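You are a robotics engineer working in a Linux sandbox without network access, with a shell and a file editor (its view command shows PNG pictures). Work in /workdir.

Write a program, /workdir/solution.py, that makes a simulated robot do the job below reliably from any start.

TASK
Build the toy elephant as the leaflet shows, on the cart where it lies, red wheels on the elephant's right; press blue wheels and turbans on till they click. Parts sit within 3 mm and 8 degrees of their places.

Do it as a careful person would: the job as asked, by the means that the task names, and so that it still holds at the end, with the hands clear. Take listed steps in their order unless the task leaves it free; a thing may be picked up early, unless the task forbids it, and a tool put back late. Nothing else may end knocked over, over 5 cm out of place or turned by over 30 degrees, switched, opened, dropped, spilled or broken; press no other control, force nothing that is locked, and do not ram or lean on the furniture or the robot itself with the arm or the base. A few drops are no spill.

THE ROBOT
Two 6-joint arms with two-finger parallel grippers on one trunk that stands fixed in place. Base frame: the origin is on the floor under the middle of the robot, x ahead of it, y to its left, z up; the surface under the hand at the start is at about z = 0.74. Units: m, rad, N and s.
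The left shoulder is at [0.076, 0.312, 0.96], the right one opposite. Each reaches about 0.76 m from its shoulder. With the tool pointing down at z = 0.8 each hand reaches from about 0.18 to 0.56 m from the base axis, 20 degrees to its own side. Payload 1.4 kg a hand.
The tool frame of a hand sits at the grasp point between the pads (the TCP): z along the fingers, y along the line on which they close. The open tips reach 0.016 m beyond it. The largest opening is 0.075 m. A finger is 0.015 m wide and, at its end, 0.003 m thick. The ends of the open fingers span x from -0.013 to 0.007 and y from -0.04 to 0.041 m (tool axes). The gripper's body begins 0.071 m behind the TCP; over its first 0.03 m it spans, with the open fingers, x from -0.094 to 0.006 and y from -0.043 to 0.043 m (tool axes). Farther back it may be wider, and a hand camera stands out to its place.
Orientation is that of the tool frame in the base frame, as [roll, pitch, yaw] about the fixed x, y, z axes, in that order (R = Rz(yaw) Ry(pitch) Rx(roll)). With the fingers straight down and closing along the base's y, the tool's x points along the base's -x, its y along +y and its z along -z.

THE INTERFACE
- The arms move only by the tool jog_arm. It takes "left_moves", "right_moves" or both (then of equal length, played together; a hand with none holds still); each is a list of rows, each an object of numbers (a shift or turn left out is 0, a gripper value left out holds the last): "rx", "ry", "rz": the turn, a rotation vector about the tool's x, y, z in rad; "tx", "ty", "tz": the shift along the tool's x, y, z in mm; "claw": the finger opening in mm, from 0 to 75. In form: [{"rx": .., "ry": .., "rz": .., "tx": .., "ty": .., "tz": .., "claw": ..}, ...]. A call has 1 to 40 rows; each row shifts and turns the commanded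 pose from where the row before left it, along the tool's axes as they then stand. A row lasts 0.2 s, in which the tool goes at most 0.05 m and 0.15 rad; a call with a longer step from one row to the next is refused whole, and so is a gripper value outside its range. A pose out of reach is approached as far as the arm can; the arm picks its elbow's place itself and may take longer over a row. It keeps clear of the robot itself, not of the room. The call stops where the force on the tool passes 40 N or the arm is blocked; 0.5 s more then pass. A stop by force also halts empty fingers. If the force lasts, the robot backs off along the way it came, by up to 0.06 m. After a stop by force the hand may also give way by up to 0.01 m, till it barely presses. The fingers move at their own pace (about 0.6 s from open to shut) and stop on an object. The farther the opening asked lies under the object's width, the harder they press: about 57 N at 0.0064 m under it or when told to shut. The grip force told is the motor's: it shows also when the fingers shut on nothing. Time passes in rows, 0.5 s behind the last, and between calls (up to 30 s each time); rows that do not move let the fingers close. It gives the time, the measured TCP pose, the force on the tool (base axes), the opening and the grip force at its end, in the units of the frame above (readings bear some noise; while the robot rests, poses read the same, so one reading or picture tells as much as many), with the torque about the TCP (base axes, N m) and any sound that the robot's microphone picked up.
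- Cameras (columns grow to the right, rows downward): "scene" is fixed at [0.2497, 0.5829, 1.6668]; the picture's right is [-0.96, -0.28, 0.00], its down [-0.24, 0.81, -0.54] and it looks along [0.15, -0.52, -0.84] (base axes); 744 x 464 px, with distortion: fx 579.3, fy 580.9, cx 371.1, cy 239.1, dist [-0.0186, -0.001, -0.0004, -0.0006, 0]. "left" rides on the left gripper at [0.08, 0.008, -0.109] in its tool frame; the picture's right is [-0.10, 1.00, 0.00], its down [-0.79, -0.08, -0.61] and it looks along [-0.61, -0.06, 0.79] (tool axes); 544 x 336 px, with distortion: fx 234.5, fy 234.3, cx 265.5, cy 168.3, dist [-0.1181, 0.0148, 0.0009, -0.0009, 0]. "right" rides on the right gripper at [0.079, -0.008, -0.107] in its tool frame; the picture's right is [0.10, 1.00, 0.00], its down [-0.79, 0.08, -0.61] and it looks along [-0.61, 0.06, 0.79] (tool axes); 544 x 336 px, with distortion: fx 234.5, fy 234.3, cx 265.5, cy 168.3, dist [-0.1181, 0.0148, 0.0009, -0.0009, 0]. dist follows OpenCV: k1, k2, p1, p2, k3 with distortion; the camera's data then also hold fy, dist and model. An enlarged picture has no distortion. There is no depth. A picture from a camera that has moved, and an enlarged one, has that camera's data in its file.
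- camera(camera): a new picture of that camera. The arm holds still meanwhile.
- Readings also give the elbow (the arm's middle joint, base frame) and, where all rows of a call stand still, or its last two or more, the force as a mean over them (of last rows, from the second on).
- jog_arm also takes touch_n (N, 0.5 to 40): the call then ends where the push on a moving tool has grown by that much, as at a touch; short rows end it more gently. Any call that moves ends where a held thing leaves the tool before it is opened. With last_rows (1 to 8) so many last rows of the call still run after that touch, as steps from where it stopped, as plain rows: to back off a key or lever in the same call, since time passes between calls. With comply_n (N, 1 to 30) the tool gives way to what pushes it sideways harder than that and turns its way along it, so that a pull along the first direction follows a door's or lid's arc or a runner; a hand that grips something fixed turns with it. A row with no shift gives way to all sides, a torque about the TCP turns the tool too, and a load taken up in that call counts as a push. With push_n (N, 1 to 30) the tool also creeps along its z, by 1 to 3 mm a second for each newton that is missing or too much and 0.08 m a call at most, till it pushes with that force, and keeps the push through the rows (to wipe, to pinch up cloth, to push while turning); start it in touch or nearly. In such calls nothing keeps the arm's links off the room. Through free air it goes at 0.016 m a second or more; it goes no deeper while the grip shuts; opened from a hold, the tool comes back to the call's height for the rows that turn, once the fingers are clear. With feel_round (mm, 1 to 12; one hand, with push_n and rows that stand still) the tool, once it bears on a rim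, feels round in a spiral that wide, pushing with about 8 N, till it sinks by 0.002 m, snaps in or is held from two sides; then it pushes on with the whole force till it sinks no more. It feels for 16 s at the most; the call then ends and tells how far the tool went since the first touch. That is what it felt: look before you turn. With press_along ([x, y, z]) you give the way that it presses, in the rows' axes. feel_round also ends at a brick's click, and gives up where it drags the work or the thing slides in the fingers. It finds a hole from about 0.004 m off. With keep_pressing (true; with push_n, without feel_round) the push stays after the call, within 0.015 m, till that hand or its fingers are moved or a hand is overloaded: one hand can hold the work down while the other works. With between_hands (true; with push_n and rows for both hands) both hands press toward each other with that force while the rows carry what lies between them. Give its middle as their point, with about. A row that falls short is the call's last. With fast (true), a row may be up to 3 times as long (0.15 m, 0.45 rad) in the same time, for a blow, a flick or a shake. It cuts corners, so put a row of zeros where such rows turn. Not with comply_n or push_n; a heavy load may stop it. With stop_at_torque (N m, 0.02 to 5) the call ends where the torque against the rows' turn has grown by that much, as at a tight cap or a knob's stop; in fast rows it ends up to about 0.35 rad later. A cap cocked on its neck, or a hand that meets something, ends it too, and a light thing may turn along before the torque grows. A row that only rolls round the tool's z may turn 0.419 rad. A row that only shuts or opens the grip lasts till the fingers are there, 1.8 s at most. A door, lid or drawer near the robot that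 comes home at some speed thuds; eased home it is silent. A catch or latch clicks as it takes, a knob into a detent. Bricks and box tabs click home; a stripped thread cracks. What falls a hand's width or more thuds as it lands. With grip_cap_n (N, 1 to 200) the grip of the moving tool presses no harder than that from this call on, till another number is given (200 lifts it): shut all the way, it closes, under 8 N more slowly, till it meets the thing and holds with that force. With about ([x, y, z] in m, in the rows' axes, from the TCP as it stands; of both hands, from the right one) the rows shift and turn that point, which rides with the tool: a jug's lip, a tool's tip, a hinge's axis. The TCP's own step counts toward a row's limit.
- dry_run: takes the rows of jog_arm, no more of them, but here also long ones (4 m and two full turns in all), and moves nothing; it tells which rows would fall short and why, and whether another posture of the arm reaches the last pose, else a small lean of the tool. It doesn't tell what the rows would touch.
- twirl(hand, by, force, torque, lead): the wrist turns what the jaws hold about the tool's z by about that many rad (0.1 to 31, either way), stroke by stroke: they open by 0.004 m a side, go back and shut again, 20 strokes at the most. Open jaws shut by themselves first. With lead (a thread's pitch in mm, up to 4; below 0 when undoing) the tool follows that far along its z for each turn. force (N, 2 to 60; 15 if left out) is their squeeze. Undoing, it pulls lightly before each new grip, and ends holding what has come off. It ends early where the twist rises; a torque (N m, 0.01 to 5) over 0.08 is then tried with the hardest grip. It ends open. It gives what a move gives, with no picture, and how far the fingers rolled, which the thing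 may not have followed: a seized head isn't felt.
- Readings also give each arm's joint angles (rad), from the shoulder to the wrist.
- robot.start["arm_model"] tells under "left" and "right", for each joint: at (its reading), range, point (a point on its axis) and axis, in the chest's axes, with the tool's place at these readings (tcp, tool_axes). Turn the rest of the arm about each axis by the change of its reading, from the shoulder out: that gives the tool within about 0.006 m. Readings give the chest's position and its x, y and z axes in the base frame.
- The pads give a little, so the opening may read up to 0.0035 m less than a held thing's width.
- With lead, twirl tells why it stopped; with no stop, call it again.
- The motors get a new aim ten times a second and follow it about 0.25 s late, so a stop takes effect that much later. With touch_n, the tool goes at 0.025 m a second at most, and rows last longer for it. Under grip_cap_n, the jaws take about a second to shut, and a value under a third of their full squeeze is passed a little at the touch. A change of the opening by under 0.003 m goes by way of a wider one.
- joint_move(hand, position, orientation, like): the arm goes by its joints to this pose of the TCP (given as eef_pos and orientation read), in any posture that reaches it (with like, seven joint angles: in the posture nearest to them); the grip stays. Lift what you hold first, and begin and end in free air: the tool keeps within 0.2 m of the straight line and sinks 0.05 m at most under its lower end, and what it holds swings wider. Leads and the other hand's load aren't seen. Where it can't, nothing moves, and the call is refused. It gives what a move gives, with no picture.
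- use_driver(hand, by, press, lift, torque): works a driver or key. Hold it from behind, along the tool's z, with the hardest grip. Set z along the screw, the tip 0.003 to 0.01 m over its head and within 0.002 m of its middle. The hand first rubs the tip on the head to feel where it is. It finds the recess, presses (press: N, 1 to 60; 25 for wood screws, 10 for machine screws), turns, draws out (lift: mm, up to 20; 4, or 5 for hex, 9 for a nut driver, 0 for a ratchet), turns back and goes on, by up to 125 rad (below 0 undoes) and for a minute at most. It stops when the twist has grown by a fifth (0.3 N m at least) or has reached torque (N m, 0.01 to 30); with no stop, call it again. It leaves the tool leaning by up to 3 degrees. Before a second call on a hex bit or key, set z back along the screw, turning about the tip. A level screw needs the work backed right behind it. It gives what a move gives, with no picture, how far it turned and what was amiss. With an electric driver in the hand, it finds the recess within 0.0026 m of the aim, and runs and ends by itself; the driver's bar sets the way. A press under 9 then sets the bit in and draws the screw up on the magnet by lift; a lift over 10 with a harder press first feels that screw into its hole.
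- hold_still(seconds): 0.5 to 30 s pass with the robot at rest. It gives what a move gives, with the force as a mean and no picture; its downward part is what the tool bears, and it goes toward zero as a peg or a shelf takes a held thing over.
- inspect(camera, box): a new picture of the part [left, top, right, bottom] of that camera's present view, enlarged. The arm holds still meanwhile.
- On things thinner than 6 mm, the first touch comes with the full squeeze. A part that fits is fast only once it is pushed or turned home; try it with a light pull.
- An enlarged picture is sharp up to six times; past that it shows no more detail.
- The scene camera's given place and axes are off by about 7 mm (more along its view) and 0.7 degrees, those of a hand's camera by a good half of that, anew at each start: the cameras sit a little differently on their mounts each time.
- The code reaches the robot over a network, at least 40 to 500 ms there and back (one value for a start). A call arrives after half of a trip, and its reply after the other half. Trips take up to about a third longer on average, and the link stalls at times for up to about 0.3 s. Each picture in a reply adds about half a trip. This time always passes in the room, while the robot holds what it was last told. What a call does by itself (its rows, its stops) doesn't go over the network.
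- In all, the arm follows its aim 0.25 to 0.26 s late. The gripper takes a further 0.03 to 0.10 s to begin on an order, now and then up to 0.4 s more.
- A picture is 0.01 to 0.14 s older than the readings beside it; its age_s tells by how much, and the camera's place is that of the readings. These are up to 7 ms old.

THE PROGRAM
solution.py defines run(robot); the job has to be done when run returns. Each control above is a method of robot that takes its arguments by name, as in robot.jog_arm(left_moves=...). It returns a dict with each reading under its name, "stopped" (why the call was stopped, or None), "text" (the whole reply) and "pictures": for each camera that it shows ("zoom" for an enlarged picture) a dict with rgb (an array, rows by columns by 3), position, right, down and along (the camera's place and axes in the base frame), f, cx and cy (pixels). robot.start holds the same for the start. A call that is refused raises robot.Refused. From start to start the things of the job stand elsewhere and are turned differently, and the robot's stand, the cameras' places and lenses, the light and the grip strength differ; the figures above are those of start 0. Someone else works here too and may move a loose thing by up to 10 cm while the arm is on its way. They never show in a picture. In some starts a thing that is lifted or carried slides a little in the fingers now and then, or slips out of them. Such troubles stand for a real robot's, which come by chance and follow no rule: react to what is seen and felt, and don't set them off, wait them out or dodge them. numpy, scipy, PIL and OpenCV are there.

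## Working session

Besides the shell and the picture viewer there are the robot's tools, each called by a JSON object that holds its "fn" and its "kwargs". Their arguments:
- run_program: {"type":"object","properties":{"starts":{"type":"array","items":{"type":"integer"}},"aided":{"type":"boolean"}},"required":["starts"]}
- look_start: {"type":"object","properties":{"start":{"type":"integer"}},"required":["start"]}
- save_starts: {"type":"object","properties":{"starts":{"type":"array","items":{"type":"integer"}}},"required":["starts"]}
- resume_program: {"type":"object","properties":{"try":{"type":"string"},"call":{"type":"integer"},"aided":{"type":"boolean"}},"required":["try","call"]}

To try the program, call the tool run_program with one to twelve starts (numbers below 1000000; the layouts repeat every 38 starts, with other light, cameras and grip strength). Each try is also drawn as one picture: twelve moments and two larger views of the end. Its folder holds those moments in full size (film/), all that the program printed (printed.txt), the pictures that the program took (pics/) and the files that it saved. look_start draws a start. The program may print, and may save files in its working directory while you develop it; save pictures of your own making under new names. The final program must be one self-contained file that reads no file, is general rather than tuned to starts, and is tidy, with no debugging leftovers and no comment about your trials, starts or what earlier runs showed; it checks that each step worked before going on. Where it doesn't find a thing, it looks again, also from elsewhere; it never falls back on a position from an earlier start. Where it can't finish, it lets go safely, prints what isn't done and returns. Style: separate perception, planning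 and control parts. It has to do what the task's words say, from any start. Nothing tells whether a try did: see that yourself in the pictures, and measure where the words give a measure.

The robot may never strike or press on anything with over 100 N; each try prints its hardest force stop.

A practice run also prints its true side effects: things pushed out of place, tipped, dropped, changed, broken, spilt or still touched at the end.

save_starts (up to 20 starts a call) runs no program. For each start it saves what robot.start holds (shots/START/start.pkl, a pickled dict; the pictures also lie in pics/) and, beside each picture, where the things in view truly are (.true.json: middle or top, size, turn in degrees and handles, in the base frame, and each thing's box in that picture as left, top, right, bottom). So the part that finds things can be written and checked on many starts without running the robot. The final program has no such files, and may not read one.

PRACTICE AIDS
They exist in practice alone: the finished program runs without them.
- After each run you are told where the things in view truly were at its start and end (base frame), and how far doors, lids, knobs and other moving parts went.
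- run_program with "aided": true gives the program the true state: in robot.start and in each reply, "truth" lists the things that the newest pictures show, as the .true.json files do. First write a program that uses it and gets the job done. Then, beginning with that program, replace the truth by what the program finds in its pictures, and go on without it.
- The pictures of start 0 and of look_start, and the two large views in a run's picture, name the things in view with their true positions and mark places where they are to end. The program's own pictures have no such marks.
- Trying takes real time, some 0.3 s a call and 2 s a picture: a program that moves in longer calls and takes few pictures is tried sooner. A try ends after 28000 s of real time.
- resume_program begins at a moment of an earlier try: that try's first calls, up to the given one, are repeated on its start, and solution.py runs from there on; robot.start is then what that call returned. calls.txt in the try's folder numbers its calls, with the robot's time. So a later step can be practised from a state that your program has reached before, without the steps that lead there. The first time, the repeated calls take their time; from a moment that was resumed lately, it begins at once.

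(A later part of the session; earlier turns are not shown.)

{"fn": "run_program", "kwargs": {"starts": [271,275,276,277,278,279,280,281,282,283,284,308]}}

```text
start 271: the program ran to its end; ended at 1965 s after 1111 calls; force stops 0; side effects: none; picture: runs/040_start271/film.png
truly, at the start (base frame, m): red wheel with axle middle [0.318, 0.23, 0.768], turned -69.0 degrees; red wheel with axle middle [0.398, 0.23, 0.768], turned -69.0 degrees; wooden elephant middle [0.528, 0.266, 0.791], turned -7.0 degrees; elephant ears middle [0.533, -0.157, 0.77], turned -90.0 degrees; red saddle middle [0.235, 0.416, 0.76], turned 54.0 degrees; yellow seat middle [0.33, 0.365, 0.751], turned 4.0 degrees; toy parasol middle [0.577, -0.286, 0.776], turned 70.0 degrees; blue rider middle [0.579, -0.069, 0.764], turned -154.0 degrees; green guard middle [0.363, -0.228, 0.762], turned -144.0 degrees; blue rider middle [0.476, -0.164, 0.764], turned 13.0 degrees; green guard middle [0.247, -0.307, 0.762], turned 100.0 degrees; blue wheel middle [0.318, -0.12, 0.768], turned 180.0 degrees; blue wheel middle [0.398, -0.12, 0.768], turned 180.0 degrees; orange turban middle [0.506, -0.013, 0.748], turned -134.0 degrees; orange turban middle [0.313, -0.233, 0.748], turned 13.0 degrees; pine toy cart middle [0.433, 0.03, 0.776], turned 180.0 degrees
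truly, at the end (base frame, m): red wheel with axle middle [0.352, 0.028, 0.767], turned 1.0 degrees; wooden elephant middle [0.411, 0.03, 0.839], turned -179.0 degrees; elephant ears middle [0.383, 0.029, 0.866], turned -89.0 degrees; red saddle middle [0.437, 0.03, 0.862], turned 1.0 degrees; yellow seat middle [0.437, 0.031, 0.893], turned 1.0 degrees; toy parasol middle [0.437, 0.031, 0.943], turned -168.0 degrees; blue rider middle [0.459, 0.031, 0.916], turned -156.0 degrees; green guard middle [0.545, 0.031, 0.805], turned -149.0 degrees; blue rider middle [0.414, 0.031, 0.916], turned -150.0 degrees; green guard middle [0.32, 0.028, 0.805], turned 148.0 degrees; blue wheel middle [0.353, -0.01, 0.767], turned 2.0 degrees; blue wheel middle [0.513, -0.008, 0.767], turned 178.0 degrees; orange turban middle [0.414, 0.031, 0.942], turned -47.0 degrees; pine toy cart middle [0.432, 0.03, 0.776], turned -179.0 degrees; gilt spire middle [0.273, -0.53, 0.76], turned -90.0 degrees; green altar block middle [0.283, -0.67, 0.753], turned -86.0 degrees
[628] ## Setback at the rear turban: the turban isn't where it was
[793] ## Setback at the parasol: the parasol sits badly in the hand
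[873] ## Setback at the parasol: it doesn't sit in its place
[944] ## Setback at the parasol: it doesn't sit in its place
[1111] ## The elephant is built.

start 275: the program ran to its end; ended at 1505 s after 885 calls; force stops 0; side effects: none; picture: runs/040_start275/film.png
truly, at the start (base frame, m): red wheel with axle middle [0.268, 0.28, 0.768], turned -69.0 degrees; red wheel with axle middle [0.348, 0.28, 0.768], turned -69.0 degrees; wooden elephant middle [0.511, 0.308, 0.791], turned -120.0 degrees; elephant ears middle [0.483, -0.107, 0.77], turned -90.0 degrees; red saddle middle [0.514, 0.158, 0.76], turned 89.0 degrees; yellow seat middle [0.19, 0.35, 0.751], turned 85.0 degrees; toy parasol middle [0.492, -0.272, 0.776], turned 44.0 degrees; blue rider middle [0.411, -0.067, 0.764], turned -173.0 degrees; green guard middle [0.283, 0.017, 0.762], turned -33.0 degrees; blue rider middle [0.539, 0.016, 0.764], turned -72.0 degrees; green guard middle [0.411, -0.279, 0.762], turned -161.0 degrees; blue wheel middle [0.268, -0.07, 0.768], turned 180.0 degrees; blue wheel middle [0.348, -0.07, 0.768], turned 180.0 degrees; orange turban middle [0.396, 0.202, 0.748], turned -102.0 degrees; orange turban middle [0.295, -0.231, 0.748], turned -13.0 degrees; jar middle [0.313, 0.555, 0.756], turned -90.0 degrees
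truly, at the end (base frame, m): red wheel with axle middle [0.303, 0.078, 0.767], turned 1.0 degrees; red wheel with axle middle [0.463, 0.078, 0.767], turned 0.0 degrees; wooden elephant middle [0.362, 0.08, 0.839], turned -180.0 degrees; elephant ears middle [0.333, 0.079, 0.866], turned -90.0 degrees; red saddle middle [0.387, 0.08, 0.862], turned 180.0 degrees; yellow seat middle [0.387, 0.08, 0.893], turned -180.0 degrees; toy parasol middle [0.386, 0.08, 0.943], turned -123.0 degrees; blue rider middle [0.409, 0.08, 0.916], turned 128.0 degrees; green guard middle [0.496, 0.08, 0.805], turned -78.0 degrees; blue rider middle [0.364, 0.08, 0.916], turned -103.0 degrees; green guard middle [0.27, 0.08, 0.805], turned -161.0 degrees; blue wheel middle [0.303, 0.04, 0.767], turned 180.0 degrees; orange turban middle [0.409, 0.08, 0.942], turned -131.0 degrees; orange turban middle [0.364, 0.08, 0.942], turned -74.0 degrees; pine toy cart middle [0.383, 0.08, 0.776], turned -180.0 degrees; gilt spire middle [0.223, -0.48, 0.76], turned -90.0 degrees
[798] ## Setback at the front guard: the guard isn't seen in the hand
[885] ## The elephant is built.

start 276: the program ran to its end; ended at 1784 s after 908 calls; force stops 0; side effects: none; picture: runs/040_start276/film.png
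truly, at the start (base frame, m): red wheel with axle middle [0.268, 0.38, 0.768], turned -69.0 degrees; red wheel with axle middle [0.348, 0.38, 0.768], turned -69.0 degrees; wooden elephant middle [0.489, 0.344, 0.791], turned 2.0 degrees; elephant ears middle [0.483, -0.007, 0.77], turned -90.0 degrees; red saddle middle [0.294, 0.49, 0.76], turned -48.0 degrees; yellow seat middle [0.519, 0.442, 0.751], turned -83.0 degrees; toy parasol middle [0.561, 0.056, 0.776], turned 91.0 degrees; blue rider middle [0.367, -0.106, 0.764], turned 25.0 degrees; green guard middle [0.269, 0.079, 0.762], turned 7.0 degrees; blue rider middle [0.442, -0.195, 0.764], turned -77.0 degrees; green guard middle [0.535, -0.068, 0.762], turned -39.0 degrees; blue wheel middle [0.268, 0.03, 0.768], turned 180.0 degrees; blue wheel middle [0.348, 0.03, 0.768], turned 180.0 degrees; orange turban middle [0.312, 0.089, 0.748], turned -124.0 degrees; orange turban middle [0.426, 0.021, 0.748], turned -102.0 degrees; pine toy cart middle [0.383, 0.18, 0.776], turned 180.0 degrees
truly, at the end (base frame, m): red wheel with axle middle [0.463, 0.18, 0.767], turned 1.0 degrees; red wheel with axle middle [0.304, 0.178, 0.767], turned 1.0 degrees; wooden elephant middle [0.363, 0.18, 0.839], turned -179.0 degrees; elephant ears middle [0.334, 0.18, 0.866], turned -89.0 degrees; red saddle middle [0.388, 0.18, 0.862], turned -179.0 degrees; yellow seat middle [0.388, 0.181, 0.893], turned 1.0 degrees; toy parasol middle [0.388, 0.18, 0.943], turned -153.0 degrees; blue rider middle [0.411, 0.181, 0.916], turned -77.0 degrees; green guard middle [0.496, 0.18, 0.805], turned 125.0 degrees; blue rider middle [0.365, 0.181, 0.916], turned 15.0 degrees; green guard middle [0.271, 0.179, 0.805],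 turned -142.0 degrees; blue wheel middle [0.464, 0.142, 0.767], turned 1.0 degrees; blue wheel middle [0.304, 0.14, 0.767], turned 2.0 degrees; orange turban middle [0.411, 0.181, 0.942], turned -109.0 degrees; orange turban middle [0.365, 0.181, 0.942], turned 63.0 degrees; green altar block middle [0.233, -0.52, 0.753], turned -86.0 degrees
[723] ## Setback at the parasol: the parasol isn't where it was
[908] ## The elephant is built.

start 277: the program ran to its end; ended at 1403 s after 812 calls; force stops 0; side effects: none; picture: runs/040_start277/film.png
truly, at the start (base frame, m): red wheel with axle middle [0.318, 0.28, 0.768], turned -69.0 degrees; red wheel with axle middle [0.398, 0.28, 0.768], turned -69.0 degrees; wooden elephant middle [0.587, 0.361, 0.791], turned 167.0 degrees; elephant ears middle [0.533, -0.107, 0.77], turned -90.0 degrees; red saddle middle [0.465, 0.348, 0.76], turned -86.0 degrees; yellow seat middle [0.264, 0.167, 0.751], turned -87.0 degrees; toy parasol middle [0.344, -0.184, 0.776], turned 180.0 degrees; blue rider middle [0.369, 0.006, 0.764], turned 0.0 degrees; green guard middle [0.392, -0.277, 0.762], turned -56.0 degrees; blue rider middle [0.624, -0.14, 0.764], turned -155.0 degrees; green guard middle [0.486, -0.007, 0.762], turned 6.0 degrees; blue wheel middle [0.318, -0.07, 0.768], turned 180.0 degrees; blue wheel middle [0.398, -0.07, 0.768], turned 180.0 degrees; orange turban middle [0.656, -0.237, 0.748], turned -49.0 degrees; orange turban middle [0.237, -0.2, 0.748], turned -177.0 degrees; pine toy cart middle [0.433, 0.08, 0.776], turned 180.0 degrees
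truly, at the end (base frame, m): red wheel with axle middle [0.513, 0.078, 0.767], turned 0.0 degrees; red wheel with axle middle [0.353, 0.079, 0.767], turned 0.0 degrees; wooden elephant middle [0.412, 0.079, 0.839], turned 180.0 degrees; elephant ears middle [0.383, 0.08, 0.866], turned -90.0 degrees; red saddle middle [0.437, 0.08, 0.862], turned 0.0 degrees; yellow seat middle [0.437, 0.079, 0.893], turned 0.0 degrees; toy parasol middle [0.437, 0.079, 0.943], turned -142.0 degrees; blue rider middle [0.46, 0.079, 0.916], turned -60.0 degrees; green guard middle [0.32, 0.08, 0.805], turned -17.0 degrees; blue rider middle [0.414, 0.079, 0.916], turned -124.0 degrees; green guard middle [0.546, 0.079, 0.805], turned 124.0 degrees; blue wheel middle [0.513, 0.04, 0.767], turned 180.0 degrees; blue wheel middle [0.353, 0.041, 0.767], turned 180.0 degrees; orange turban middle [0.414, 0.079, 0.942], turned -20.0 degrees; orange turban middle [0.46, 0.079, 0.942], turned -72.0 degrees; gilt spire middle [0.273, -0.48, 0.76], turned -90.0 degrees
[812] ## The elephant is built.

start 278: the program ran to its end; ended at 1467 s after 810 calls; force stops 0; side effects: none; picture: runs/040_start278/film.png
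truly, at the start (base frame, m): red wheel with axle middle [0.318, 0.23, 0.768], turned -69.0 degrees; red wheel with axle middle [0.398, 0.23, 0.768], turned -69.0 degrees; wooden elephant middle [0.545, 0.261, 0.791], turned 175.0 degrees; elephant ears middle [0.533, -0.157, 0.77], turned -90.0 degrees; red saddle middle [0.523, 0.111, 0.76], turned -91.0 degrees; yellow seat middle [0.24, 0.097, 0.751], turned 132.0 degrees; toy parasol middle [0.48, -0.058, 0.776], turned 94.0 degrees; blue rider middle [0.414, -0.266, 0.764], turned 145.0 degrees; green guard middle [0.494, -0.216, 0.762], turned 132.0 degrees; blue rider middle [0.24, -0.083, 0.764], turned -120.0 degrees; green guard middle [0.365, -0.203, 0.762], turned 127.0 degrees; blue wheel middle [0.318, -0.12, 0.768], turned 180.0 degrees; blue wheel middle [0.398, -0.12, 0.768], turned 180.0 degrees; orange turban middle [0.239, -0.004, 0.748], turned -157.0 degrees; orange turban middle [0.592, -0.084, 0.748], turned -92.0 degrees; pine toy cart middle [0.433, 0.03, 0.776], turned 180.0 degrees
truly, at the end (base frame, m): red wheel with axle middle [0.353, 0.028, 0.767], turned 1.0 degrees; red wheel with axle middle [0.513, 0.029, 0.767], turned 0.0 degrees; wooden elephant middle [0.411, 0.03, 0.839], turned -180.0 degrees; elephant ears middle [0.382, 0.029, 0.866], turned -90.0 degrees; red saddle middle [0.436, 0.03, 0.862], turned -180.0 degrees; yellow seat middle [0.436, 0.03, 0.893], turned -180.0 degrees; toy parasol middle [0.435, 0.03, 0.943], turned -158.0 degrees; blue rider middle [0.413, 0.03, 0.916], turned 129.0 degrees; green guard middle [0.32, 0.029, 0.805], turned -168.0 degrees; blue rider middle [0.458, 0.031, 0.916], turned 60.0 degrees; green guard middle [0.545, 0.03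, 0.805], turned 94.0 degrees; blue wheel middle [0.353, -0.01, 0.767], turned -180.0 degrees; orange turban middle [0.458, 0.031, 0.942], turned -83.0 degrees; orange turban middle [0.413, 0.03, 0.942], turned -90.0 degrees; gilt spire middle [0.273, -0.53, 0.76], turned -90.0 degrees; orange roof tier middle [0.348, -0.493, 0.748], turned -89.0 degrees
[810] ## The elephant is built.

start 279: the program ran to its end; ended at 1292 s after 820 calls; force stops 0; side effects: none; picture: runs/040_start279/film.png
truly, at the start (base frame, m): red wheel with axle middle [0.368, 0.28, 0.768], turned -69.0 degrees; red wheel with axle middle [0.448, 0.28, 0.768], turned -69.0 degrees; wooden elephant middle [0.573, 0.242, 0.791], turned -57.0 degrees; elephant ears middle [0.583, -0.107, 0.77], turned -90.0 degrees; red saddle middle [0.616, 0.419, 0.76], turned -18.0 degrees; yellow seat middle [0.348, 0.412, 0.751], turned -129.0 degrees; toy parasol middle [0.431, -0.116, 0.776], turned 101.0 degrees; blue rider middle [0.28, -0.165, 0.764], turned -29.0 degrees; green guard middle [0.285, -0.01, 0.762], turned 47.0 degrees; blue rider middle [0.388, -0.215, 0.764], turned -20.0 degrees; green guard middle [0.513, -0.171, 0.762], turned -176.0 degrees; blue wheel middle [0.368, -0.07, 0.768], turned 180.0 degrees; blue wheel middle [0.448, -0.07, 0.768], turned 180.0 degrees; orange turban middle [0.593, -0.252, 0.748], turned 117.0 degrees; orange turban middle [0.271, -0.086, 0.748], turned 33.0 degrees; pine toy cart middle [0.483, 0.08, 0.776], turned 180.0 degrees
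truly, at the end (base frame, m): red wheel with axle middle [0.404, 0.079, 0.767], turned 0.0 degrees; red wheel with axle middle [0.564, 0.078, 0.767], turned 0.0 degrees; wooden elephant middle [0.463, 0.08, 0.839], turned 179.0 degrees; elephant ears middle [0.434, 0.08, 0.866], turned -91.0 degrees; red saddle middle [0.488, 0.08, 0.862], turned -1.0 degrees; yellow seat middle [0.488, 0.079, 0.893], turned 180.0 degrees; toy parasol middle [0.488, 0.079, 0.943], turned 161.0 degrees; blue rider middle [0.466, 0.079, 0.916], turned -15.0 degrees; green guard middle [0.597, 0.078, 0.805], turned 63.0 degrees; blue rider middle [0.51, 0.08, 0.916], turned 9.0 degrees; green guard middle [0.371, 0.08, 0.805], turned -150.0 degrees; blue wheel middle [0.404, 0.041, 0.767], turned 179.0 degrees; orange turban middle [0.51, 0.08, 0.942], turned 176.0 degrees; orange turban middle [0.466, 0.079, 0.942], turned 78.0 degrees; gilt spire middle [0.323, -0.48, 0.76], turned -90.0 degrees; green altar block middle [0.333, -0.62, 0.753], turned -86.0 degrees
[662] ## Setback at the parasol: it doesn't sit in its place
[820] ## The elephant is built.

start 280: the program ran to its end; ended at 1277 s after 785 calls; force stops 0; side effects: none; picture: runs/040_start280/film.png
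truly, at the start (base frame, m): red wheel with axle middle [0.418, 0.28, 0.768], turned -69.0 degrees; red wheel with axle middle [0.498, 0.28, 0.768], turned -69.0 degrees; wooden elephant middle [0.633, 0.398, 0.791], turned 147.0 degrees; elephant ears middle [0.633, -0.107, 0.77], turned -90.0 degrees; red saddle middle [0.329, 0.147, 0.76], turned -90.0 degrees; yellow seat middle [0.342, 0.318, 0.751], turned -109.0 degrees; toy parasol middle [0.621, -0.257, 0.775], turned -160.0 degrees; blue rider middle [0.396, 0.173, 0.764], turned -152.0 degrees; green guard middle [0.345, 0.0, 0.762], turned -143.0 degrees; blue rider middle [0.357, -0.138, 0.764], turned 132.0 degrees; green guard middle [0.593, 0.019, 0.762], turned 160.0 degrees; blue wheel middle [0.418, -0.07, 0.768], turned 180.0 degrees; blue wheel middle [0.498, -0.07, 0.768], turned 180.0 degrees; orange turban middle [0.509, -0.149, 0.748], turned -116.0 degrees; orange turban middle [0.367, -0.278, 0.748], turned -50.0 degrees; pine toy cart middle [0.533, 0.08, 0.776], turned 180.0 degrees
truly, at the end (base frame, m): red wheel with axle middle [0.452, 0.079, 0.767], turned 0.0 degrees; red wheel with axle middle [0.612, 0.079, 0.767], turned 0.0 degrees; wooden elephant middle [0.51, 0.08, 0.839], turned 180.0 degrees; elephant ears middle [0.482, 0.081, 0.866], turned -91.0 degrees; red saddle middle [0.536, 0.08, 0.862], turned -1.0 degrees; yellow seat middle [0.536, 0.081, 0.893], turned -180.0 degrees; toy parasol middle [0.537, 0.081, 0.943], turned 169.0 degrees; blue rider middle [0.559, 0.081, 0.916], turned -73.0 degrees; green guard middle [0.646, 0.079, 0.805], turned -162.0 degrees; blue rider middle [0.515, 0.08, 0.916], turned -138.0 degrees; green guard middle [0.419,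 0.08, 0.805], turned 116.0 degrees; blue wheel middle [0.452, 0.041, 0.767], turned 0.0 degrees; orange turban middle [0.515, 0.08, 0.942], turned -57.0 degrees; orange turban middle [0.559, 0.081, 0.942], turned -19.0 degrees; gilt spire middle [0.373, -0.48, 0.76], turned -90.0 degrees; green altar block middle [0.383, -0.62, 0.753], turned -86.0 degrees
[785] ## The elephant is built.

start 281: the program ran to its end; ended at 1822 s after 962 calls; force stops 0; side effects: none; picture: runs/040_start281/film.png
truly, at the start (base frame, m): red wheel with axle middle [0.318, 0.38, 0.768], turned -69.0 degrees; red wheel with axle middle [0.398, 0.38, 0.768], turned -69.0 degrees; wooden elephant middle [0.552, 0.377, 0.791], turned -107.0 degrees; elephant ears middle [0.533, -0.007, 0.77], turned -90.0 degrees; red saddle middle [0.566, 0.525, 0.76], turned -19.0 degrees; yellow seat middle [0.244, 0.445, 0.751], turned 80.0 degrees; toy parasol middle [0.266, -0.117, 0.776], turned 37.0 degrees; blue rider middle [0.631, -0.095, 0.764], turned -106.0 degrees; green guard middle [0.474, 0.04, 0.762], turned 63.0 degrees; blue rider middle [0.344, 0.114, 0.764], turned 138.0 degrees; green guard middle [0.388, -0.119, 0.762], turned -44.0 degrees; blue wheel middle [0.318, 0.03, 0.768], turned 180.0 degrees; blue wheel middle [0.398, 0.03, 0.768], turned 180.0 degrees; orange turban middle [0.456, -0.022, 0.748], turned -16.0 degrees; orange turban middle [0.366, -0.068, 0.748], turned -14.0 degrees; pine toy cart middle [0.433, 0.18, 0.776], turned 180.0 degrees
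truly, at the end (base frame, m): red wheel with axle middle [0.512, 0.179, 0.767], turned 0.0 degrees; red wheel with axle middle [0.353, 0.179, 0.767], turned -180.0 degrees; wooden elephant middle [0.411, 0.18, 0.839], turned -180.0 degrees; elephant ears middle [0.382, 0.18, 0.866], turned -90.0 degrees; red saddle middle [0.437, 0.179, 0.862], turned 0.0 degrees; yellow seat middle [0.437, 0.18, 0.893], turned 0.0 degrees; toy parasol middle [0.436, 0.18, 0.943], turned 167.0 degrees; blue rider middle [0.46, 0.18, 0.916], turned 74.0 degrees; green guard middle [0.545, 0.179, 0.805], turned 57.0 degrees; blue rider middle [0.415, 0.18, 0.916], turned -102.0 degrees; green guard middle [0.32, 0.18, 0.805], turned 61.0 degrees; blue wheel middle [0.353, 0.141, 0.767], turned -180.0 degrees; orange turban middle [0.46, 0.18, 0.942], turned 45.0 degrees; orange turban middle [0.415, 0.18, 0.942], turned 122.0 degrees; green altar block middle [0.283, -0.52, 0.753], turned -86.0 degrees; gilt spire middle [0.273, -0.38, 0.76], turned -90.0 degrees
[754] ## Setback at the parasol: it doesn't sit in its place
[879] ## Setback at the front guard: the guard sits badly in the hand
[962] ## The elephant is built.

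start 282: the program ran to its end; ended at 1298 s after 733 calls; force stops 0; side effects: none; picture: runs/040_start282/film.png
truly, at the start (base frame, m): red wheel with axle middle [0.268, 0.33, 0.768], turned -69.0 degrees; red wheel with axle middle [0.348, 0.33, 0.768], turned -69.0 degrees; wooden elephant middle [0.51, 0.448, 0.791], turned 79.0 degrees; elephant ears middle [0.483, -0.057, 0.77], turned -90.0 degrees; red saddle middle [0.3, 0.452, 0.76], turned 119.0 degrees; yellow seat middle [0.522, 0.216, 0.751], turned -63.0 degrees; toy parasol middle [0.302, -0.173, 0.776], turned 95.0 degrees; blue rider middle [0.188, 0.089, 0.764], turned 84.0 degrees; green guard middle [0.29, -0.236, 0.762], turned -131.0 degrees; blue rider middle [0.424, -0.138, 0.764], turned -142.0 degrees; green guard middle [0.219, -0.08, 0.762], turned -72.0 degrees; blue wheel middle [0.268, -0.02, 0.768], turned 180.0 degrees; blue wheel middle [0.348, -0.02, 0.768], turned 180.0 degrees; orange turban middle [0.424, 0.027, 0.748], turned 68.0 degrees; orange turban middle [0.272, -0.104, 0.748], turned -161.0 degrees; pine toy cart middle [0.383, 0.13, 0.776], turned 180.0 degrees
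truly, at the end (base frame, m): red wheel with axle middle [0.303, 0.129, 0.767], turned 1.0 degrees; red wheel with axle middle [0.463, 0.128, 0.767], turned 0.0 degrees; wooden elephant middle [0.362, 0.13, 0.839], turned 180.0 degrees; elephant ears middle [0.334, 0.13, 0.866], turned -90.0 degrees; red saddle middle [0.388, 0.13, 0.862], turned 179.0 degrees; yellow seat middle [0.388, 0.13, 0.893], turned -1.0 degrees; toy parasol middle [0.388, 0.13, 0.943], turned -170.0 degrees; blue rider middle [0.411, 0.129, 0.916], turned -5.0 degrees; green guard middle [0.27, 0.13, 0.805], turned -84.0 degrees; blue rider middle [0.366, 0.131, 0.916], turned 156.0 degrees; green guard middle [0.496, 0.13, 0.805], turned 92.0 degrees; blue wheel middle [0.303, 0.091, 0.767], turned 2.0 degrees; orange turban middle [0.411, 0.129, 0.942], turned 160.0 degrees; orange turban middle [0.366, 0.131, 0.942], turned -26.0 degrees; gilt spire middle [0.223, -0.43, 0.76], turned -90.0 degrees; green altar block middle [0.233, -0.57, 0.753], turned -86.0 degrees
[733] ## The elephant is built.

start 283: the program ran to its end; ended at 1507 s after 869 calls; force stops 0; side effects: none; picture: runs/040_start283/film.png
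truly, at the start (base frame, m): red wheel with axle middle [0.418, 0.28, 0.768], turned -69.0 degrees; red wheel with axle middle [0.498, 0.28, 0.768], turned -69.0 degrees; wooden elephant middle [0.656, 0.309, 0.791], turned -92.0 degrees; elephant ears middle [0.633, -0.107, 0.77], turned -90.0 degrees; red saddle middle [0.627, 0.176, 0.76], turned 79.0 degrees; yellow seat middle [0.422, 0.159, 0.751], turned -10.0 degrees; toy parasol middle [0.761, -0.182, 0.776], turned 108.0 degrees; blue rider middle [0.369, -0.019, 0.764], turned 171.0 degrees; green guard middle [0.503, 0.17, 0.762], turned -144.0 degrees; blue rider middle [0.577, -0.096, 0.764], turned 85.0 degrees; green guard middle [0.423, -0.138, 0.762], turned 153.0 degrees; blue wheel middle [0.418, -0.07, 0.768], turned 180.0 degrees; blue wheel middle [0.498, -0.07, 0.768], turned 180.0 degrees; orange turban middle [0.41, -0.234, 0.748], turned 153.0 degrees; orange turban middle [0.423, 0.017, 0.748], turned -108.0 degrees; pine toy cart middle [0.533, 0.08, 0.776], turned 180.0 degrees
truly, at the end (base frame, m): red wheel with axle middle [0.613, 0.079, 0.767], turned 0.0 degrees; red wheel with axle middle [0.453, 0.078, 0.767], turned 1.0 degrees; wooden elephant middle [0.512, 0.08, 0.839], turned -180.0 degrees; elephant ears middle [0.483, 0.08, 0.866], turned -91.0 degrees; red saddle middle [0.537, 0.08, 0.862], turned 180.0 degrees; yellow seat middle [0.537, 0.08, 0.893], turned 0.0 degrees; toy parasol middle [0.538, 0.08, 0.943], turned 34.0 degrees; blue rider middle [0.515, 0.081, 0.916], turned 38.0 degrees; green guard middle [0.42, 0.079, 0.805], turned -40.0 degrees; blue rider middle [0.559, 0.081, 0.916], turned 83.0 degrees; green guard middle [0.646, 0.08, 0.805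], turned 137.0 degrees; blue wheel middle [0.613, 0.041, 0.767], turned 0.0 degrees; blue wheel middle [0.453, 0.04, 0.767], turned 2.0 degrees; orange turban middle [0.559, 0.081, 0.942], turned 153.0 degrees; orange turban middle [0.515, 0.081, 0.942], turned 118.0 degrees; gilt spire middle [0.373, -0.48, 0.76], turned -90.0 degrees
[869] ## The elephant is built.

start 284: the program ran to its end; ended at 1690 s after 913 calls; force stops 0; side effects: none; picture: runs/040_start284/film.png
truly, at the start (base frame, m): red wheel with axle middle [0.318, 0.18, 0.768], turned -69.0 degrees; red wheel with axle middle [0.398, 0.18, 0.768], turned -69.0 degrees; wooden elephant middle [0.642, 0.224, 0.791], turned -29.0 degrees; elephant ears middle [0.533, -0.207, 0.77], turned -90.0 degrees; red saddle middle [0.244, 0.298, 0.76], turned 105.0 degrees; yellow seat middle [0.345, 0.073, 0.751], turned -8.0 degrees; toy parasol middle [0.292, -0.24, 0.776], turned -123.0 degrees; blue rider middle [0.227, -0.085, 0.764], turned 48.0 degrees; green guard middle [0.268, -0.072, 0.762], turned 84.0 degrees; blue rider middle [0.343, -0.392, 0.764], turned 113.0 degrees; green guard middle [0.466, -0.387, 0.762], turned 74.0 degrees; blue wheel middle [0.318, -0.17, 0.768], turned -180.0 degrees; blue wheel middle [0.398, -0.17, 0.768], turned -180.0 degrees; orange turban middle [0.356, -0.102, 0.748], turned 103.0 degrees; orange turban middle [0.697, -0.335, 0.748], turned -156.0 degrees; pine toy cart middle [0.433, -0.02, 0.776], turned -180.0 degrees
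truly, at the end (base frame, m): red wheel with axle middle [0.513, -0.022, 0.767], turned -1.0 degrees; red wheel with axle middle [0.353, -0.021, 0.767], turned 180.0 degrees; wooden elephant middle [0.411, -0.02, 0.839], turned 179.0 degrees; elephant ears middle [0.383, -0.02, 0.866], turned -90.0 degrees; red saddle middle [0.437, -0.02, 0.862], turned 180.0 degrees; yellow seat middle [0.436, -0.021, 0.893], turned -1.0 degrees; toy parasol middle [0.436, -0.02, 0.943], turned -98.0 degrees; blue rider middle [0.414, -0.02, 0.916], turned -119.0 degrees; green guard middle [0.32, -0.02, 0.805], turned 126.0 degrees; blue rider middle [0.459, -0.021, 0.916], turned -170.0 degrees; green guard middle [0.546, -0.022, 0.805], turned -137.0 degrees; blue wheel middle [0.513, -0.06, 0.767], turned 179.0 degrees; blue wheel middle [0.353, -0.059, 0.767], turned 1.0 degrees; orange turban middle [0.459, -0.021, 0.942], turned 177.0 degrees; orange turban middle [0.414, -0.02, 0.942], turned -141.0 degrees; gilt spire middle [0.273, -0.58, 0.76], turned -90.0 degrees
[754] ## Setback at the parasol: it doesn't sit in its place
[913] ## The elephant is built.

start 308: the program ran to its end; ended at 1507 s after 884 calls; force stops 0; side effects: none; picture: runs/040_start308/film.png
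truly, at the start (base frame, m): red wheel with axle middle [0.418, 0.33, 0.768], turned -69.0 degrees; red wheel with axle middle [0.498, 0.33, 0.768], turned -69.0 degrees; wooden elephant middle [0.627, 0.306, 0.791], turned -98.0 degrees; elephant ears middle [0.633, -0.057, 0.77], turned -90.0 degrees; red saddle middle [0.706, 0.375, 0.76], turned 94.0 degrees; yellow seat middle [0.473, 0.456, 0.751], turned 163.0 degrees; toy parasol middle [0.478, -0.138, 0.776], turned -104.0 degrees; blue rider middle [0.652, 0.028, 0.764], turned -98.0 degrees; green guard middle [0.341, 0.02, 0.762], turned -161.0 degrees; blue rider middle [0.35, -0.21, 0.764], turned -150.0 degrees; green guard middle [0.524, 0.029, 0.762], turned 73.0 degrees; blue wheel middle [0.418, -0.02, 0.768], turned 180.0 degrees; blue wheel middle [0.498, -0.02, 0.768], turned 180.0 degrees; orange turban middle [0.423, 0.185, 0.748], turned -142.0 degrees; orange turban middle [0.347, 0.106, 0.748], turned 5.0 degrees; pine toy cart middle [0.533, 0.13, 0.776], turned 180.0 degrees
truly, at the end (base frame, m): red wheel with axle middle [0.453, 0.129, 0.767], turned 1.0 degrees; red wheel with axle middle [0.612, 0.129, 0.767], turned 0.0 degrees; wooden elephant middle [0.511, 0.13, 0.839], turned 180.0 degrees; elephant ears middle [0.483, 0.13, 0.866], turned -90.0 degrees; red saddle middle [0.537, 0.13, 0.862], turned 0.0 degrees; yellow seat middle [0.537, 0.13, 0.893], turned 180.0 degrees; toy parasol middle [0.537, 0.13, 0.943], turned -28.0 degrees; blue rider middle [0.56, 0.13, 0.916], turned 139.0 degrees; green guard middle [0.646, 0.131, 0.805], turned -162.0 degrees; blue rider middle [0.515, 0.13, 0.916], turned -134.0 degrees; green guard middle [0.42, 0.129, 0.805],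 turned -152.0 degrees; blue wheel middle [0.453, 0.091, 0.767], turned 178.0 degrees; orange turban middle [0.56, 0.13, 0.942], turned -68.0 degrees; orange turban middle [0.515, 0.13, 0.942], turned 66.0 degrees; gilt spire middle [0.373, -0.43, 0.76], turned -90.0 degrees; green altar block middle [0.383, -0.57, 0.753], turned -86.0 degrees
[884] ## The elephant is built.
```

View /workdir/runs/040_start271/film.png

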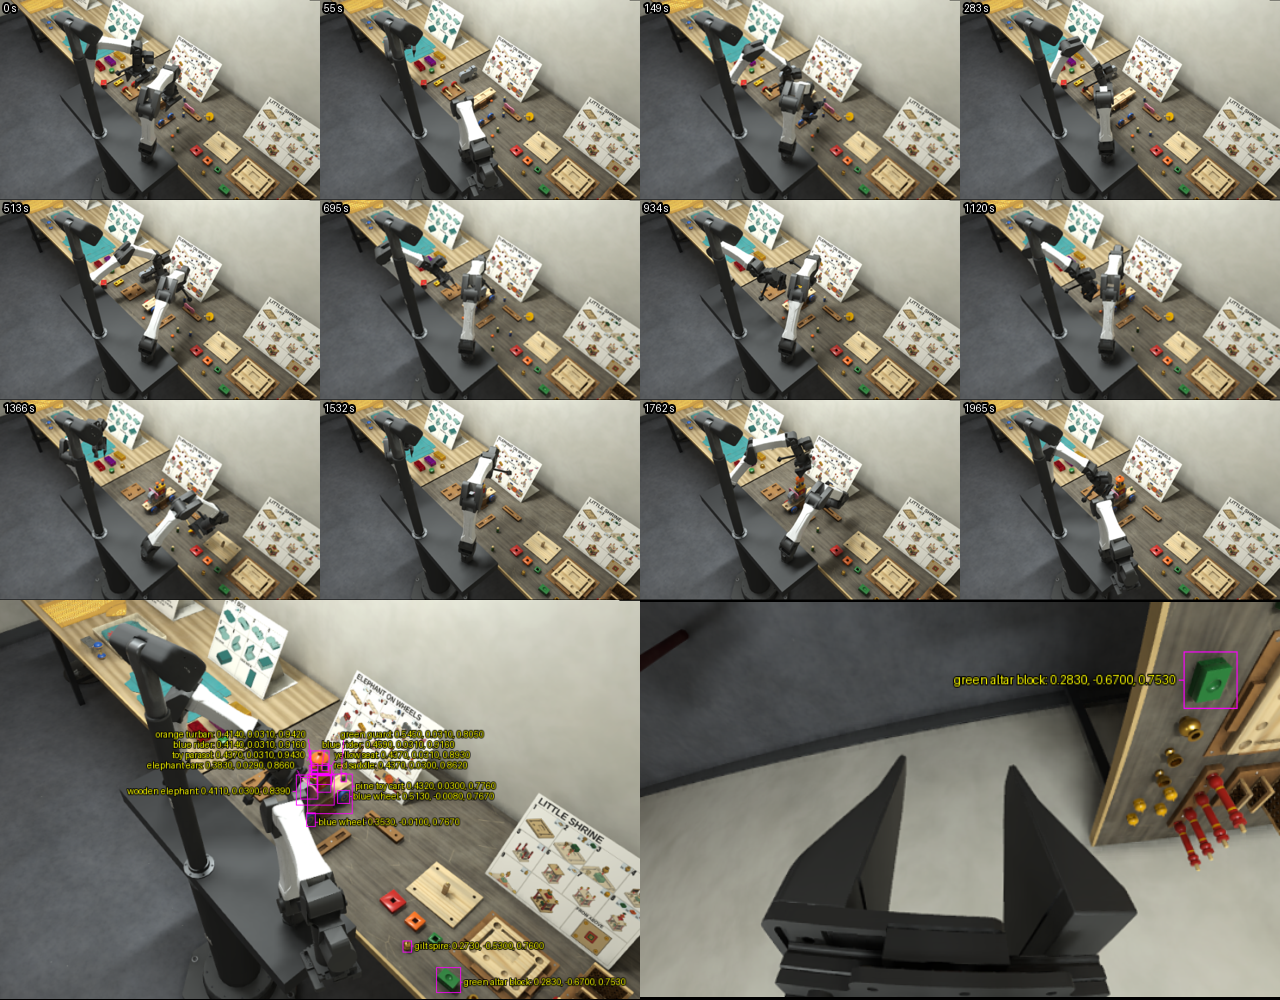

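```bash
cd /workdir && cp -r src tmp/src_040 && cat src/k_builder.py src/j_fitter.py
```

```text
# ======================================================================
# The job
# ======================================================================

MOST_SETBACKS, MOST_CARRIES = 8, 14
TROUBLE = (Setback, ArithmeticError, LookupError, ValueError)


class Builder:
    """Takes the leaflet's steps in order, and makes sure of each before the next."""

    def __init__(self, robot):
        self.world = World(robot)
        self.planner, self.drive = Planner(self.world), Drive(robot, self.world)
        self.mover = Mover(self.world, self.planner, self.drive)
        self.lookout = Lookout(self.world, self.planner, self.mover)
        self.fitter = Fitter(self.world, self.planner, self.drive, self.mover, self.lookout)
        self.setbacks, self.carries = Counter(), Counter()
        self.shunned = {site: [] for site in SITES}

    def misfit(self, site):
        """How far a site's part is from its place, as a share of what is allowed."""
        part = self.world.part_at(site)
        goal = part.kind.nearest(self.world.goal(site), part.pose)
        return max(norm(part.centre - apply(goal, part.kind.centre)) / 3, norm(gap(part.pose, goal)[3:]) / (8 * DEG))

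    def allowance(self, site):
        """The misfit that will do. At first it is well short of the limit, and leaves the parasol no room to lean."""
        if site.kind is PARASOL:
            return min(0.5 + 0.06 * self.setbacks[site], 1)
        return 1 if self.is_done(site) else min(0.75 + 0.08 * self.setbacks[site], 1)

    def is_done(self, site):
        part = self.world.part_at(site)
        return part is not None and part.approved

    def undone(self):
        return [site for site in SITES if not self.is_done(site)]

    def build(self):
        """Works till a review finds every part in its place."""
        surveyed = shaken = False
        while True:
            site = next(iter(self.undone()), None)
            try:
                if not surveyed:
                    self.lookout.survey()
                    surveyed = True
                if site and not shaken:
                    self.advance(site)
                    continue
                self.stand_back()
                self.review()
                shaken = False
                if not self.undone():
                    return
            except TROUBLE as setback:
                print(f"Setback at the {site.name if site else 'review'}: {setback}")
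                self.setbacks[site] += 1
                if self.setbacks[site] > MOST_SETBACKS:
                    raise
                if site and not shaken and self.fitter.taken:
                    self.shunned[site].append(self.fitter.taken)
                shaken = True

    def stand_back(self):
        self.fitter.free_hands()
        for hand in self.world.hands.values():
            self.mover.park(hand)

    def give_up(self):
        for _ in range(3):
            with suppress(TROUBLE):
                return self.stand_back()
        for hand in self.world.hands.values():
            with suppress(TROUBLE):
                if hand.held:
                    self.fitter.abandon(hand)
                self.mover.park(hand)

    def review(self):
        """Looks whether the fitted parts still sit where they did. An axle with both its wheels can't get out."""
        captive = [site.base for site in SITES if site.kind is WHEEL and self.is_done(site) and self.is_done(site.base)]
        for site in SITES:
            if self.world.part_at(site) and not site.clicks and site not in captive:
                self.inspect(site)

    def inspect(self, site):
        """Looks at a fitted part, with what is on it, till it is seen in its place or thrice out of it."""
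        part = self.world.part_at(site)
        before, sightings = part.T, []
        allowed = self.allowance(site)
        for pictures in self.lookout.views(part):
            part.put(before, variances(*site.play), part.parent)
            if self.world.follow(part, pictures, (SLIGHTLY, DISPLACED)):
                sightings.append(part.T)
                if self.misfit(site) < (0.5 if len(sightings) == 1 else allowed) or len(sightings) == 3:
                    break
        if sightings:
            part.T = sightings[-1]
            part.approved = self.misfit(site) < allowed
        else:
            self.world.lose(part)

    def advance(self, site):
        """Makes the next carry or push that a site calls for."""
        world, fitter, part = self.world, self.fitter, self.world.part_at(site)
        self.carries[site] += 1
        fitter.taken = None
        if self.carries[site] > MOST_CARRIES:
            raise Setback("it takes too many carries")
        if part and site.kind is not AXLE:
            world.unfit(part)
        self.lookout.refresh()
        backing = self.planner.backing(site.base or site) if site.kind in (AXLE, WHEEL) else None
        if site.kind in (AXLE, WHEEL) and backing is None:
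            raise Setback("the axle is out of reach")
        if not world.part_at(site):
            self.carry(site, backing)
        if part := world.part_at(site):
            if site.kind is AXLE:
                fitter.back(backing, part)
            if backing:
                fitter.withdraw(backing.hand)
            self.inspect(site.base if site.clicks else site)
            if not self.is_done(site):
                raise Setback("it doesn't sit in its place")

    def carry(self, site, backing):
        transfer, fitter = self.planner.next_carry(site, backing, self.shunned[site]), self.fitter
        if transfer is None:
            raise Setback("no way to do it was found")
        fitter.take(transfer.part, transfer.take)
        stance = fitter.bring(transfer)
        if transfer.place.site is None:
            fitter.set_down(stance, transfer.place)
        elif site.kind is WHEEL:
            fitter.back(backing, self.world.part_at(site.base))
            fitter.insert(stance, site, backing)
        else:
            fitter.insert(stance, site)


def run(robot):
    builder = Builder(robot)
    try:
        builder.build()
        print("The elephant is built.")
    except TROUBLE as setback:
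        builder.give_up()
        print(f"Stopped, since {setback}. Not done: {', '.join(site.name for site in builder.undone())}.")


# ======================================================================
# Control: taking, fitting and pressing one part
# ======================================================================

IN_GRIP = variances((0.6, 0.25, 0.6), (0.8, 1.5, 0.8))
SLIPPED = variances((4, 0.3, 4), (1, 10, 1))
SQUEEZE = 7


class Fitter:
    """Handles one part at a time; `taken` is the stance of the last grip, and `gripped` how the part then sat."""

    def __init__(self, world, planner, drive, mover, lookout):
        self.world, self.planner, self.drive, self.mover, self.lookout = world, planner, drive, mover, lookout
        self.taken = self.gripped = None

    def take(self, part, stance):
        """Grips a part and lifts it."""
        world, drive, hand, planned = self.world, self.drive, stance.hand, part.pose
        strays = (0.2 * ON_TABLE, 25 * ON_TABLE)

        def tool():
            T = part.kind.nearest(part.pose, planned) @ inv(planned) @ stance.tool
            if not part.known or apart(T, stance.tool) > 3.5:
                raise Setback(f"the {part.kind.name} isn't where it was")
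            return T

        self.mover.make_room(hand, [stance.tool, shifted(stance.tool, stance.lead_out)])
        self.mover.travel(hand, shifted(stance.tool, stance.lead_out), stance.opening)
        hand.engaged = stance
        if pictures := self.lookout.close_ups(part):
            part.known = world.follow(part, pictures + [hand.camera.shoot()], (*strays, DISPLACED))
        for share in (1, 0.55):
            drive.settle(hand, shifted(tool(), share * stance.lead_out), 1.2, loose=unit(stance.lead_out))
        drive.settle(hand, tool(), 0.9)
        world.follow(part, self.lookout.close_ups(part), strays)
        drive.settle(hand, tool(), 0.9)
        drive.grip(hand, stance.grip.width - SQUEEZE, 4 if stance.askew else 200)
        self.taken = stance
        if not self.holds(hand, 8 if stance.askew else 2):
            raise Setback(f"the fingers don't close on the {part.kind.name} as they should")
        part.hand_to(hand, SLIPPED if stance.askew else IN_GRIP)
        part.T = inv(stance.grip.T) if stance.askew else self.centred(part, stance.grip)
        hand.held, self.gripped = part, part.T
        self.lift(stance)
        if stance.askew:
            drive.grip(hand, stance.grip.width - SQUEEZE)
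        self.check_held(hand)
        hand.engaged, self.gripped = None, part.T

    def lift(self, stance):
        """Lifts the gripped part, pulling a little harder while it is wedged in its rack."""
        hand, start, lead = stance.hand, stance.hand.pose, stance.lead_in
        for share, further in pairwise((0, 1, 1.7, 2.5)):
            self.drive.slide(hand, shifted(start, share * lead), shifted(start, further * lead), 3)
            if gap(hand.pose, start)[:3] @ unit(lead) > norm(lead) - 7:
                return
        part = hand.held
        self.let_go(stance)
        part.known = False
        raise Setback(f"the {part.kind.name} is stuck")

    @staticmethod
    def centred(part, grip):
        """A part's pose in the hand once the fingers have pushed it to their middle."""
        due = part.kind.nearest(inv(grip.T), part.T)
        return shifted(part.T, (apply(due, part.kind.centre) - apply(part.T, part.kind.centre)) * Y)

    def holds(self, hand, excess=2):
        return -4.5 < hand.opening - self.taken.grip.width < excess

    def check_held(self, hand, point=None, radius=None):
        """Makes sure how the part sits in the hand; the pictures that show it."""
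        part = hand.held
        if not self.holds(hand):
            raise Setback(f"the {part.kind.name} has slipped")
        pictures = self.find_held(part, (0.1 * IN_GRIP, SLIPPED), point, radius)
        if not pictures:
            raise Setback(f"the {part.kind.name} isn't seen in the hand")
        return pictures

    def find_held(self, part, strays, point=None, radius=None):
        """Refits the held part, from a second side too if in doubt; the pictures that show it, if any do.

        A faint likeness will do if no picture shows it sitting otherwise.
        """
        before, shown = part.T, []
        for pictures in self.lookout.views(part, point, radius):
            if self.world.follow(part, pictures, strays, [self.gripped]):
                if shown or (part.doubt < 1 and apart(part.kind.nearest(before, part.T), part.T) < 3):
                    return pictures
                shown = pictures
        pictures = self.lookout.close_ups(part, point, radius)
        return pictures if self.world.follow(part, pictures, strays[:1], least=FAINT) else []

    def bring(self, transfer):
        """Carries the held part to its place's lead-in; the stance there, for the grip as it really is."""
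        hand, part = transfer.take.hand, transfer.part
        for _ in range(3):
            stance = self.planner.amend(transfer)
            if stance is None:
                break
            hand.engaged = None
            self.mover.make_room(hand, stance.tools())
            self.mover.travel(hand, shifted(stance.tool, stance.lead_in))
            hand.engaged = stance
            self.check_held(hand)
            if stance.grip.slip(part) < 4:
                return stance
        raise Setback(f"the {part.kind.name} sits badly in the hand")

    def let_go(self, stance, site=None):
        """Opens the fingers. They fence the parasol in for a moment, so that it doesn't rock over in its hole."""
        hand = stance.hand
        part, hand.held = hand.held, None
        with suppress(Setback):
            self.drive.relax(hand)
        if site:
            self.world.count_fitted(part, site)
        else:
            part.hand_to(self.world.bench, ON_TABLE)
        if site and site.kind is PARASOL and stance.opening > stance.grip.width + 6:
            self.drive.grip(hand, stance.grip.width + 2.5)
        self.drive.grip(hand, stance.opening)

    def withdraw(self, hand):
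        """Draws a hand straight back from the work."""
        stance, hand.engaged = hand.engaged, None
        lead = stance.lead_in if hand.held else stance.lead_out
        left = np.clip(1 - gap(hand.pose, stance.tool)[:3] @ lead / (lead @ lead), 0, 1.2)
        self.drive.slide(hand, hand.pose, shifted(hand.pose, left * lead), 4)
        self.drive.arms[hand].learn(0.3)

    def free_hands(self):
        """Draws both hands back from the work, and sets down what they still hold."""
        for hand in self.world.hands.values():
            if hand.held and not self.holds(hand, np.inf):
                self.world.lose(hand.held)
                hand.held = None
        with suppress(Setback):
            self.drive.relax(*self.world.hands.values())
        for hand in self.world.hands.values():
            if hand.engaged and not hand.held:
                self.mover.open(hand, max(hand.engaged.opening, hand.opening + 5))
        for hand in self.world.hands.values():
            if hand.engaged:
                self.withdraw(hand)
        for hand in self.world.hands.values():
            if hand.held:
                self.put_back(hand)

    def put_back(self, hand):
        """Sets the held part down somewhere free, or where it was taken if it isn't known how it sits."""
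        part, stance = hand.held, self.taken
        seen = self.find_held(part, (IN_GRIP, SLIPPED, 6 * SLIPPED))
        transfer = self.planner.refuge(hand, stance.grip.width) if seen and self.holds(hand) else None
        if transfer:
            self.set_down(self.bring(transfer), transfer.place)
            return
        self.mover.travel(hand, shifted(stance.tool, stance.lead_in))
        hand.engaged = stance
        for height in np.arange(20, -1, -5):
            self.drive.slide(hand, hand.pose, shifted(stance.tool, height * Z), 2)
            if gap(hand.pose, stance.tool)[2] > height + 3:
                break
        self.let_go(stance)
        part.known = False
        self.withdraw(hand)

    def abandon(self, hand):
        """Lowers the held part as far as there is room under it, and lets go."""
        start, drop = hand.pose, self.planner.room_below(hand) * Z
        with suppress(Setback):
            self.drive.slide(hand, start, shifted(start, -drop), 3)
        self.let_go(self.taken)
        self.drive.slide(hand, hand.pose, shifted(start, 20 * Z))

    def set_down(self, stance, place):
        """Sets the held part on the table, or in its rack."""
        world, drive, hand, part = self.world, self.drive, stance.hand, stance.hand.held
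        T = part.kind.nearest(place.T, stance.tool @ part.T)
        tool = T @ inv(part.T)
        drive.settle(hand, shifted(tool, 14 * Z), 1.0, loose=Z)
        drive.slide(hand, shifted(tool, 14 * Z), shifted(tool, -1.5 * Z), 2)
        self.let_go(stance)
        part.put(inv(world.bench.pose) @ T, ON_TABLE, world.bench)
        self.withdraw(hand)
        part.known = world.follow(part, self.lookout.close_ups(part), (ON_TABLE, 25 * ON_TABLE))

    def insert(self, stance, site, backing=None):
        """Fits the held part to its site and lets go of it."""
        hand, insertion = stance.hand, Insertion(self.world, self.drive, stance, site)
        downward, mouth = insertion.way[2] < -0.9, insertion.mouth()
        for attempt in range(5):
            if downward and attempt % 2 == 0:
                self.lookout.view(self.world.other(hand), mouth, 33, 220, skip=attempt // 2,
                                  across=unit(hand.camera.pose[:3, 3] - mouth), bulk=10 + 0.6 * site.kind.radius)
                self.check_held(hand)
            self.line_up(insertion)
            if insertion.feed(attempt) and (not site.clicks or insertion.press(backing, attempt)):
                break
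            insertion.back_off()
        else:
            raise Setback(f"the {site.name} doesn't go home")
        if downward:
            insertion.straighten()
        self.let_go(stance, site)
        self.withdraw(hand)

    def line_up(self, insertion):
        """Brings the part just in front of its site, by what the cameras show."""
        world, site, hand = self.world, insertion.site, insertion.hand
        base = world.part_at(site.base)
        insertion.settle(site.depth + 9, 1.5)
        for _ in range(4):
            insertion.settle(site.depth + 4, 0.8)
            before = insertion.miss()
            base.loosen(SLIGHTLY)
            pictures = self.check_held(hand, (insertion.mouth() + hand.held.centre) / 2, site.kind.radius + 25)
            if world.fit(pictures).refutes(base):
                raise Setback(f"the {base.kind.name} isn't where it was")
            if insertion.stance.grip.slip(hand.held) > 8:
                raise Setback(f"the {site.name} has shifted in the hand")
            if norm(insertion.miss() - before) < 1:
                break
            hand.linkage.loosen()
        insertion.settle(site.depth + 2.5, 0.5)

    def back(self, stance, axle):
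        """Pushes an axle home with the shut fingertips, and leaves them on its wheel."""
        world, drive, hand, way = self.world, self.drive, stance.hand, -unit(stance.lead_in)
        self.mover.make_room(hand, stance.tools())
        self.mover.travel(hand, shifted(stance.tool, stance.lead_in), 0)
        hand.engaged = stance
        world.follow(axle, self.lookout.close_ups(axle) + [hand.camera.shoot()], (SLIGHTLY, DISPLACED))
        home = world.goal(axle.site)
        tool = shifted(stance.tool, gap(home, stance.tool @ inv(stance.grip.T))[:3])
        start = shifted(tool, (gap(axle.pose, home)[:3] @ way - 5) * way)
        drive.settle(hand, start, 0.8, loose=way)
        drive.slide(hand, start, shifted(tool, 0.5 * way), 2)
        drive.arms[hand].learn(0.3, way)
        drive.push({hand: (tool, 1.5 * way)})
        axle.put(AXLE.nearest(axle.site.T, axle.T), variances(*axle.site.play), world.cart)


class Insertion:
    """The last stretch of a held part's way into its site. Distances count back from where it is home."""

    def __init__(self, world, drive, stance, site):
        self.world, self.drive, self.stance, self.site = world, drive, stance, site
        self.hand, self.part, self.arm = stance.hand, stance.hand.held, drive.arms[stance.hand]
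        self.way, self.clicks = world.goal(site)[:3, :3] @ site.way, drive.clicks

    def mouth(self):
        return apply(self.world.goal(self.site), self.site.lead - self.site.depth * self.site.way)

    def tool(self, distance):
        goal = self.site.kind.nearest(self.world.goal(self.site), self.stance.tool @ self.part.T)
        return goal @ pose(-distance * self.site.way) @ inv(self.part.T)

    def miss(self):
        return apply(self.part.pose, self.site.lead) - apply(self.world.goal(self.site), self.site.lead)

    def distance(self):
        return -self.miss() @ self.way

    def clicked(self):
        return self.site.clicks and self.drive.clicks > self.clicks

    def settle(self, distance, tolerance):
        self.drive.settle(self.hand, self.tool(distance), tolerance, apply(self.part.T, self.site.lead), self.way)

    def feed(self, attempt):
        """Feeds the part in, and stirs it where it sticks; has it got as far as it goes without force?"""
        site, aimed, stuck = self.site, self.site.depth + 2.5, np.inf
        enough = site.short + (3.5 if site.clicks or site.short else 1.5)
        while self.distance() > enough and not self.clicked():
            ahead = max(aimed - (5.5 if aimed > site.depth - 5 else 12), site.short - 0.5)
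            self.drive.slide(self.hand, self.tool(aimed), self.tool(ahead), 2)
            aimed, reached = ahead, self.distance()
            if reached > max(enough, aimed + 2):
                self.stir(attempt)
                aimed = self.distance()
                if aimed > max(enough, min(reached, stuck) - 1):
                    return self.clicked() or aimed < (site.depth - 4.5 if site.clicks else min(3, site.depth / 2))
                stuck = aimed
            elif aimed > site.short + 3:
                self.arm.learn(0.3, self.way)
        return True

    def stir(self, attempt):
        """Leans lightly on the part while leading it round a small spiral."""
        tool, axes = self.tool(self.distance() - 1), pointing(self.way)
        angles = np.arange(1, 25) * np.pi / 4
        radii = (2.5 + 0.7 * attempt) * np.sin(angles / 6)
        targets = [self.hand.exact_joints(shifted(tool, r * axes @ rz(a) @ X)) for a, r in zip(angles, radii)]
        force = (1.5 + 0.5 * attempt) * self.way
        self.drive.play({self.hand: self.arm.rows(targets[:1], force) + self.arm.rows(targets[1:], force)})

    def back_off(self):
        self.drive.slide(self.hand, self.tool(self.distance()), self.tool(self.site.depth + 9), 3)
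        self.arm.learn(0.3)

    def lean(self, force, backing):
        pushes = {self.hand: (self.tool(self.distance()), force * self.way)}
        if backing:
            pushes[backing.hand] = (backing.tool, -(force + 1) * self.way)
        self.drive.push(pushes)

    def press(self, backing, attempt):
        """Presses harder and harder, against the other hand if that backs the work; has it clicked?"""
        if backing:
            backing.tool = backing.hand.pose
        for force in np.arange(4, 11 + 1.5 * attempt, 3):
            self.lean(force, backing)
            if self.clicked():
                break
        self.drive.relax(self.hand, *([backing.hand] if backing else []))
        return self.clicked()

    def straighten(self):
        """Leads the part to the middle of its play, and with it the seat, which turns easily on its peg."""
        for seat in (part for part in self.world.parts if part.kind is SEAT and part.site):
            if self.site.kind in (RIDER, TURBAN):
                seat.put(pose(seat.T[:3, 3], SEAT.nearest(seat.site.T, seat.T)[:3, :3]), SLIGHTLY, seat.parent)
        self.settle(self.distance(), 0.6)
```

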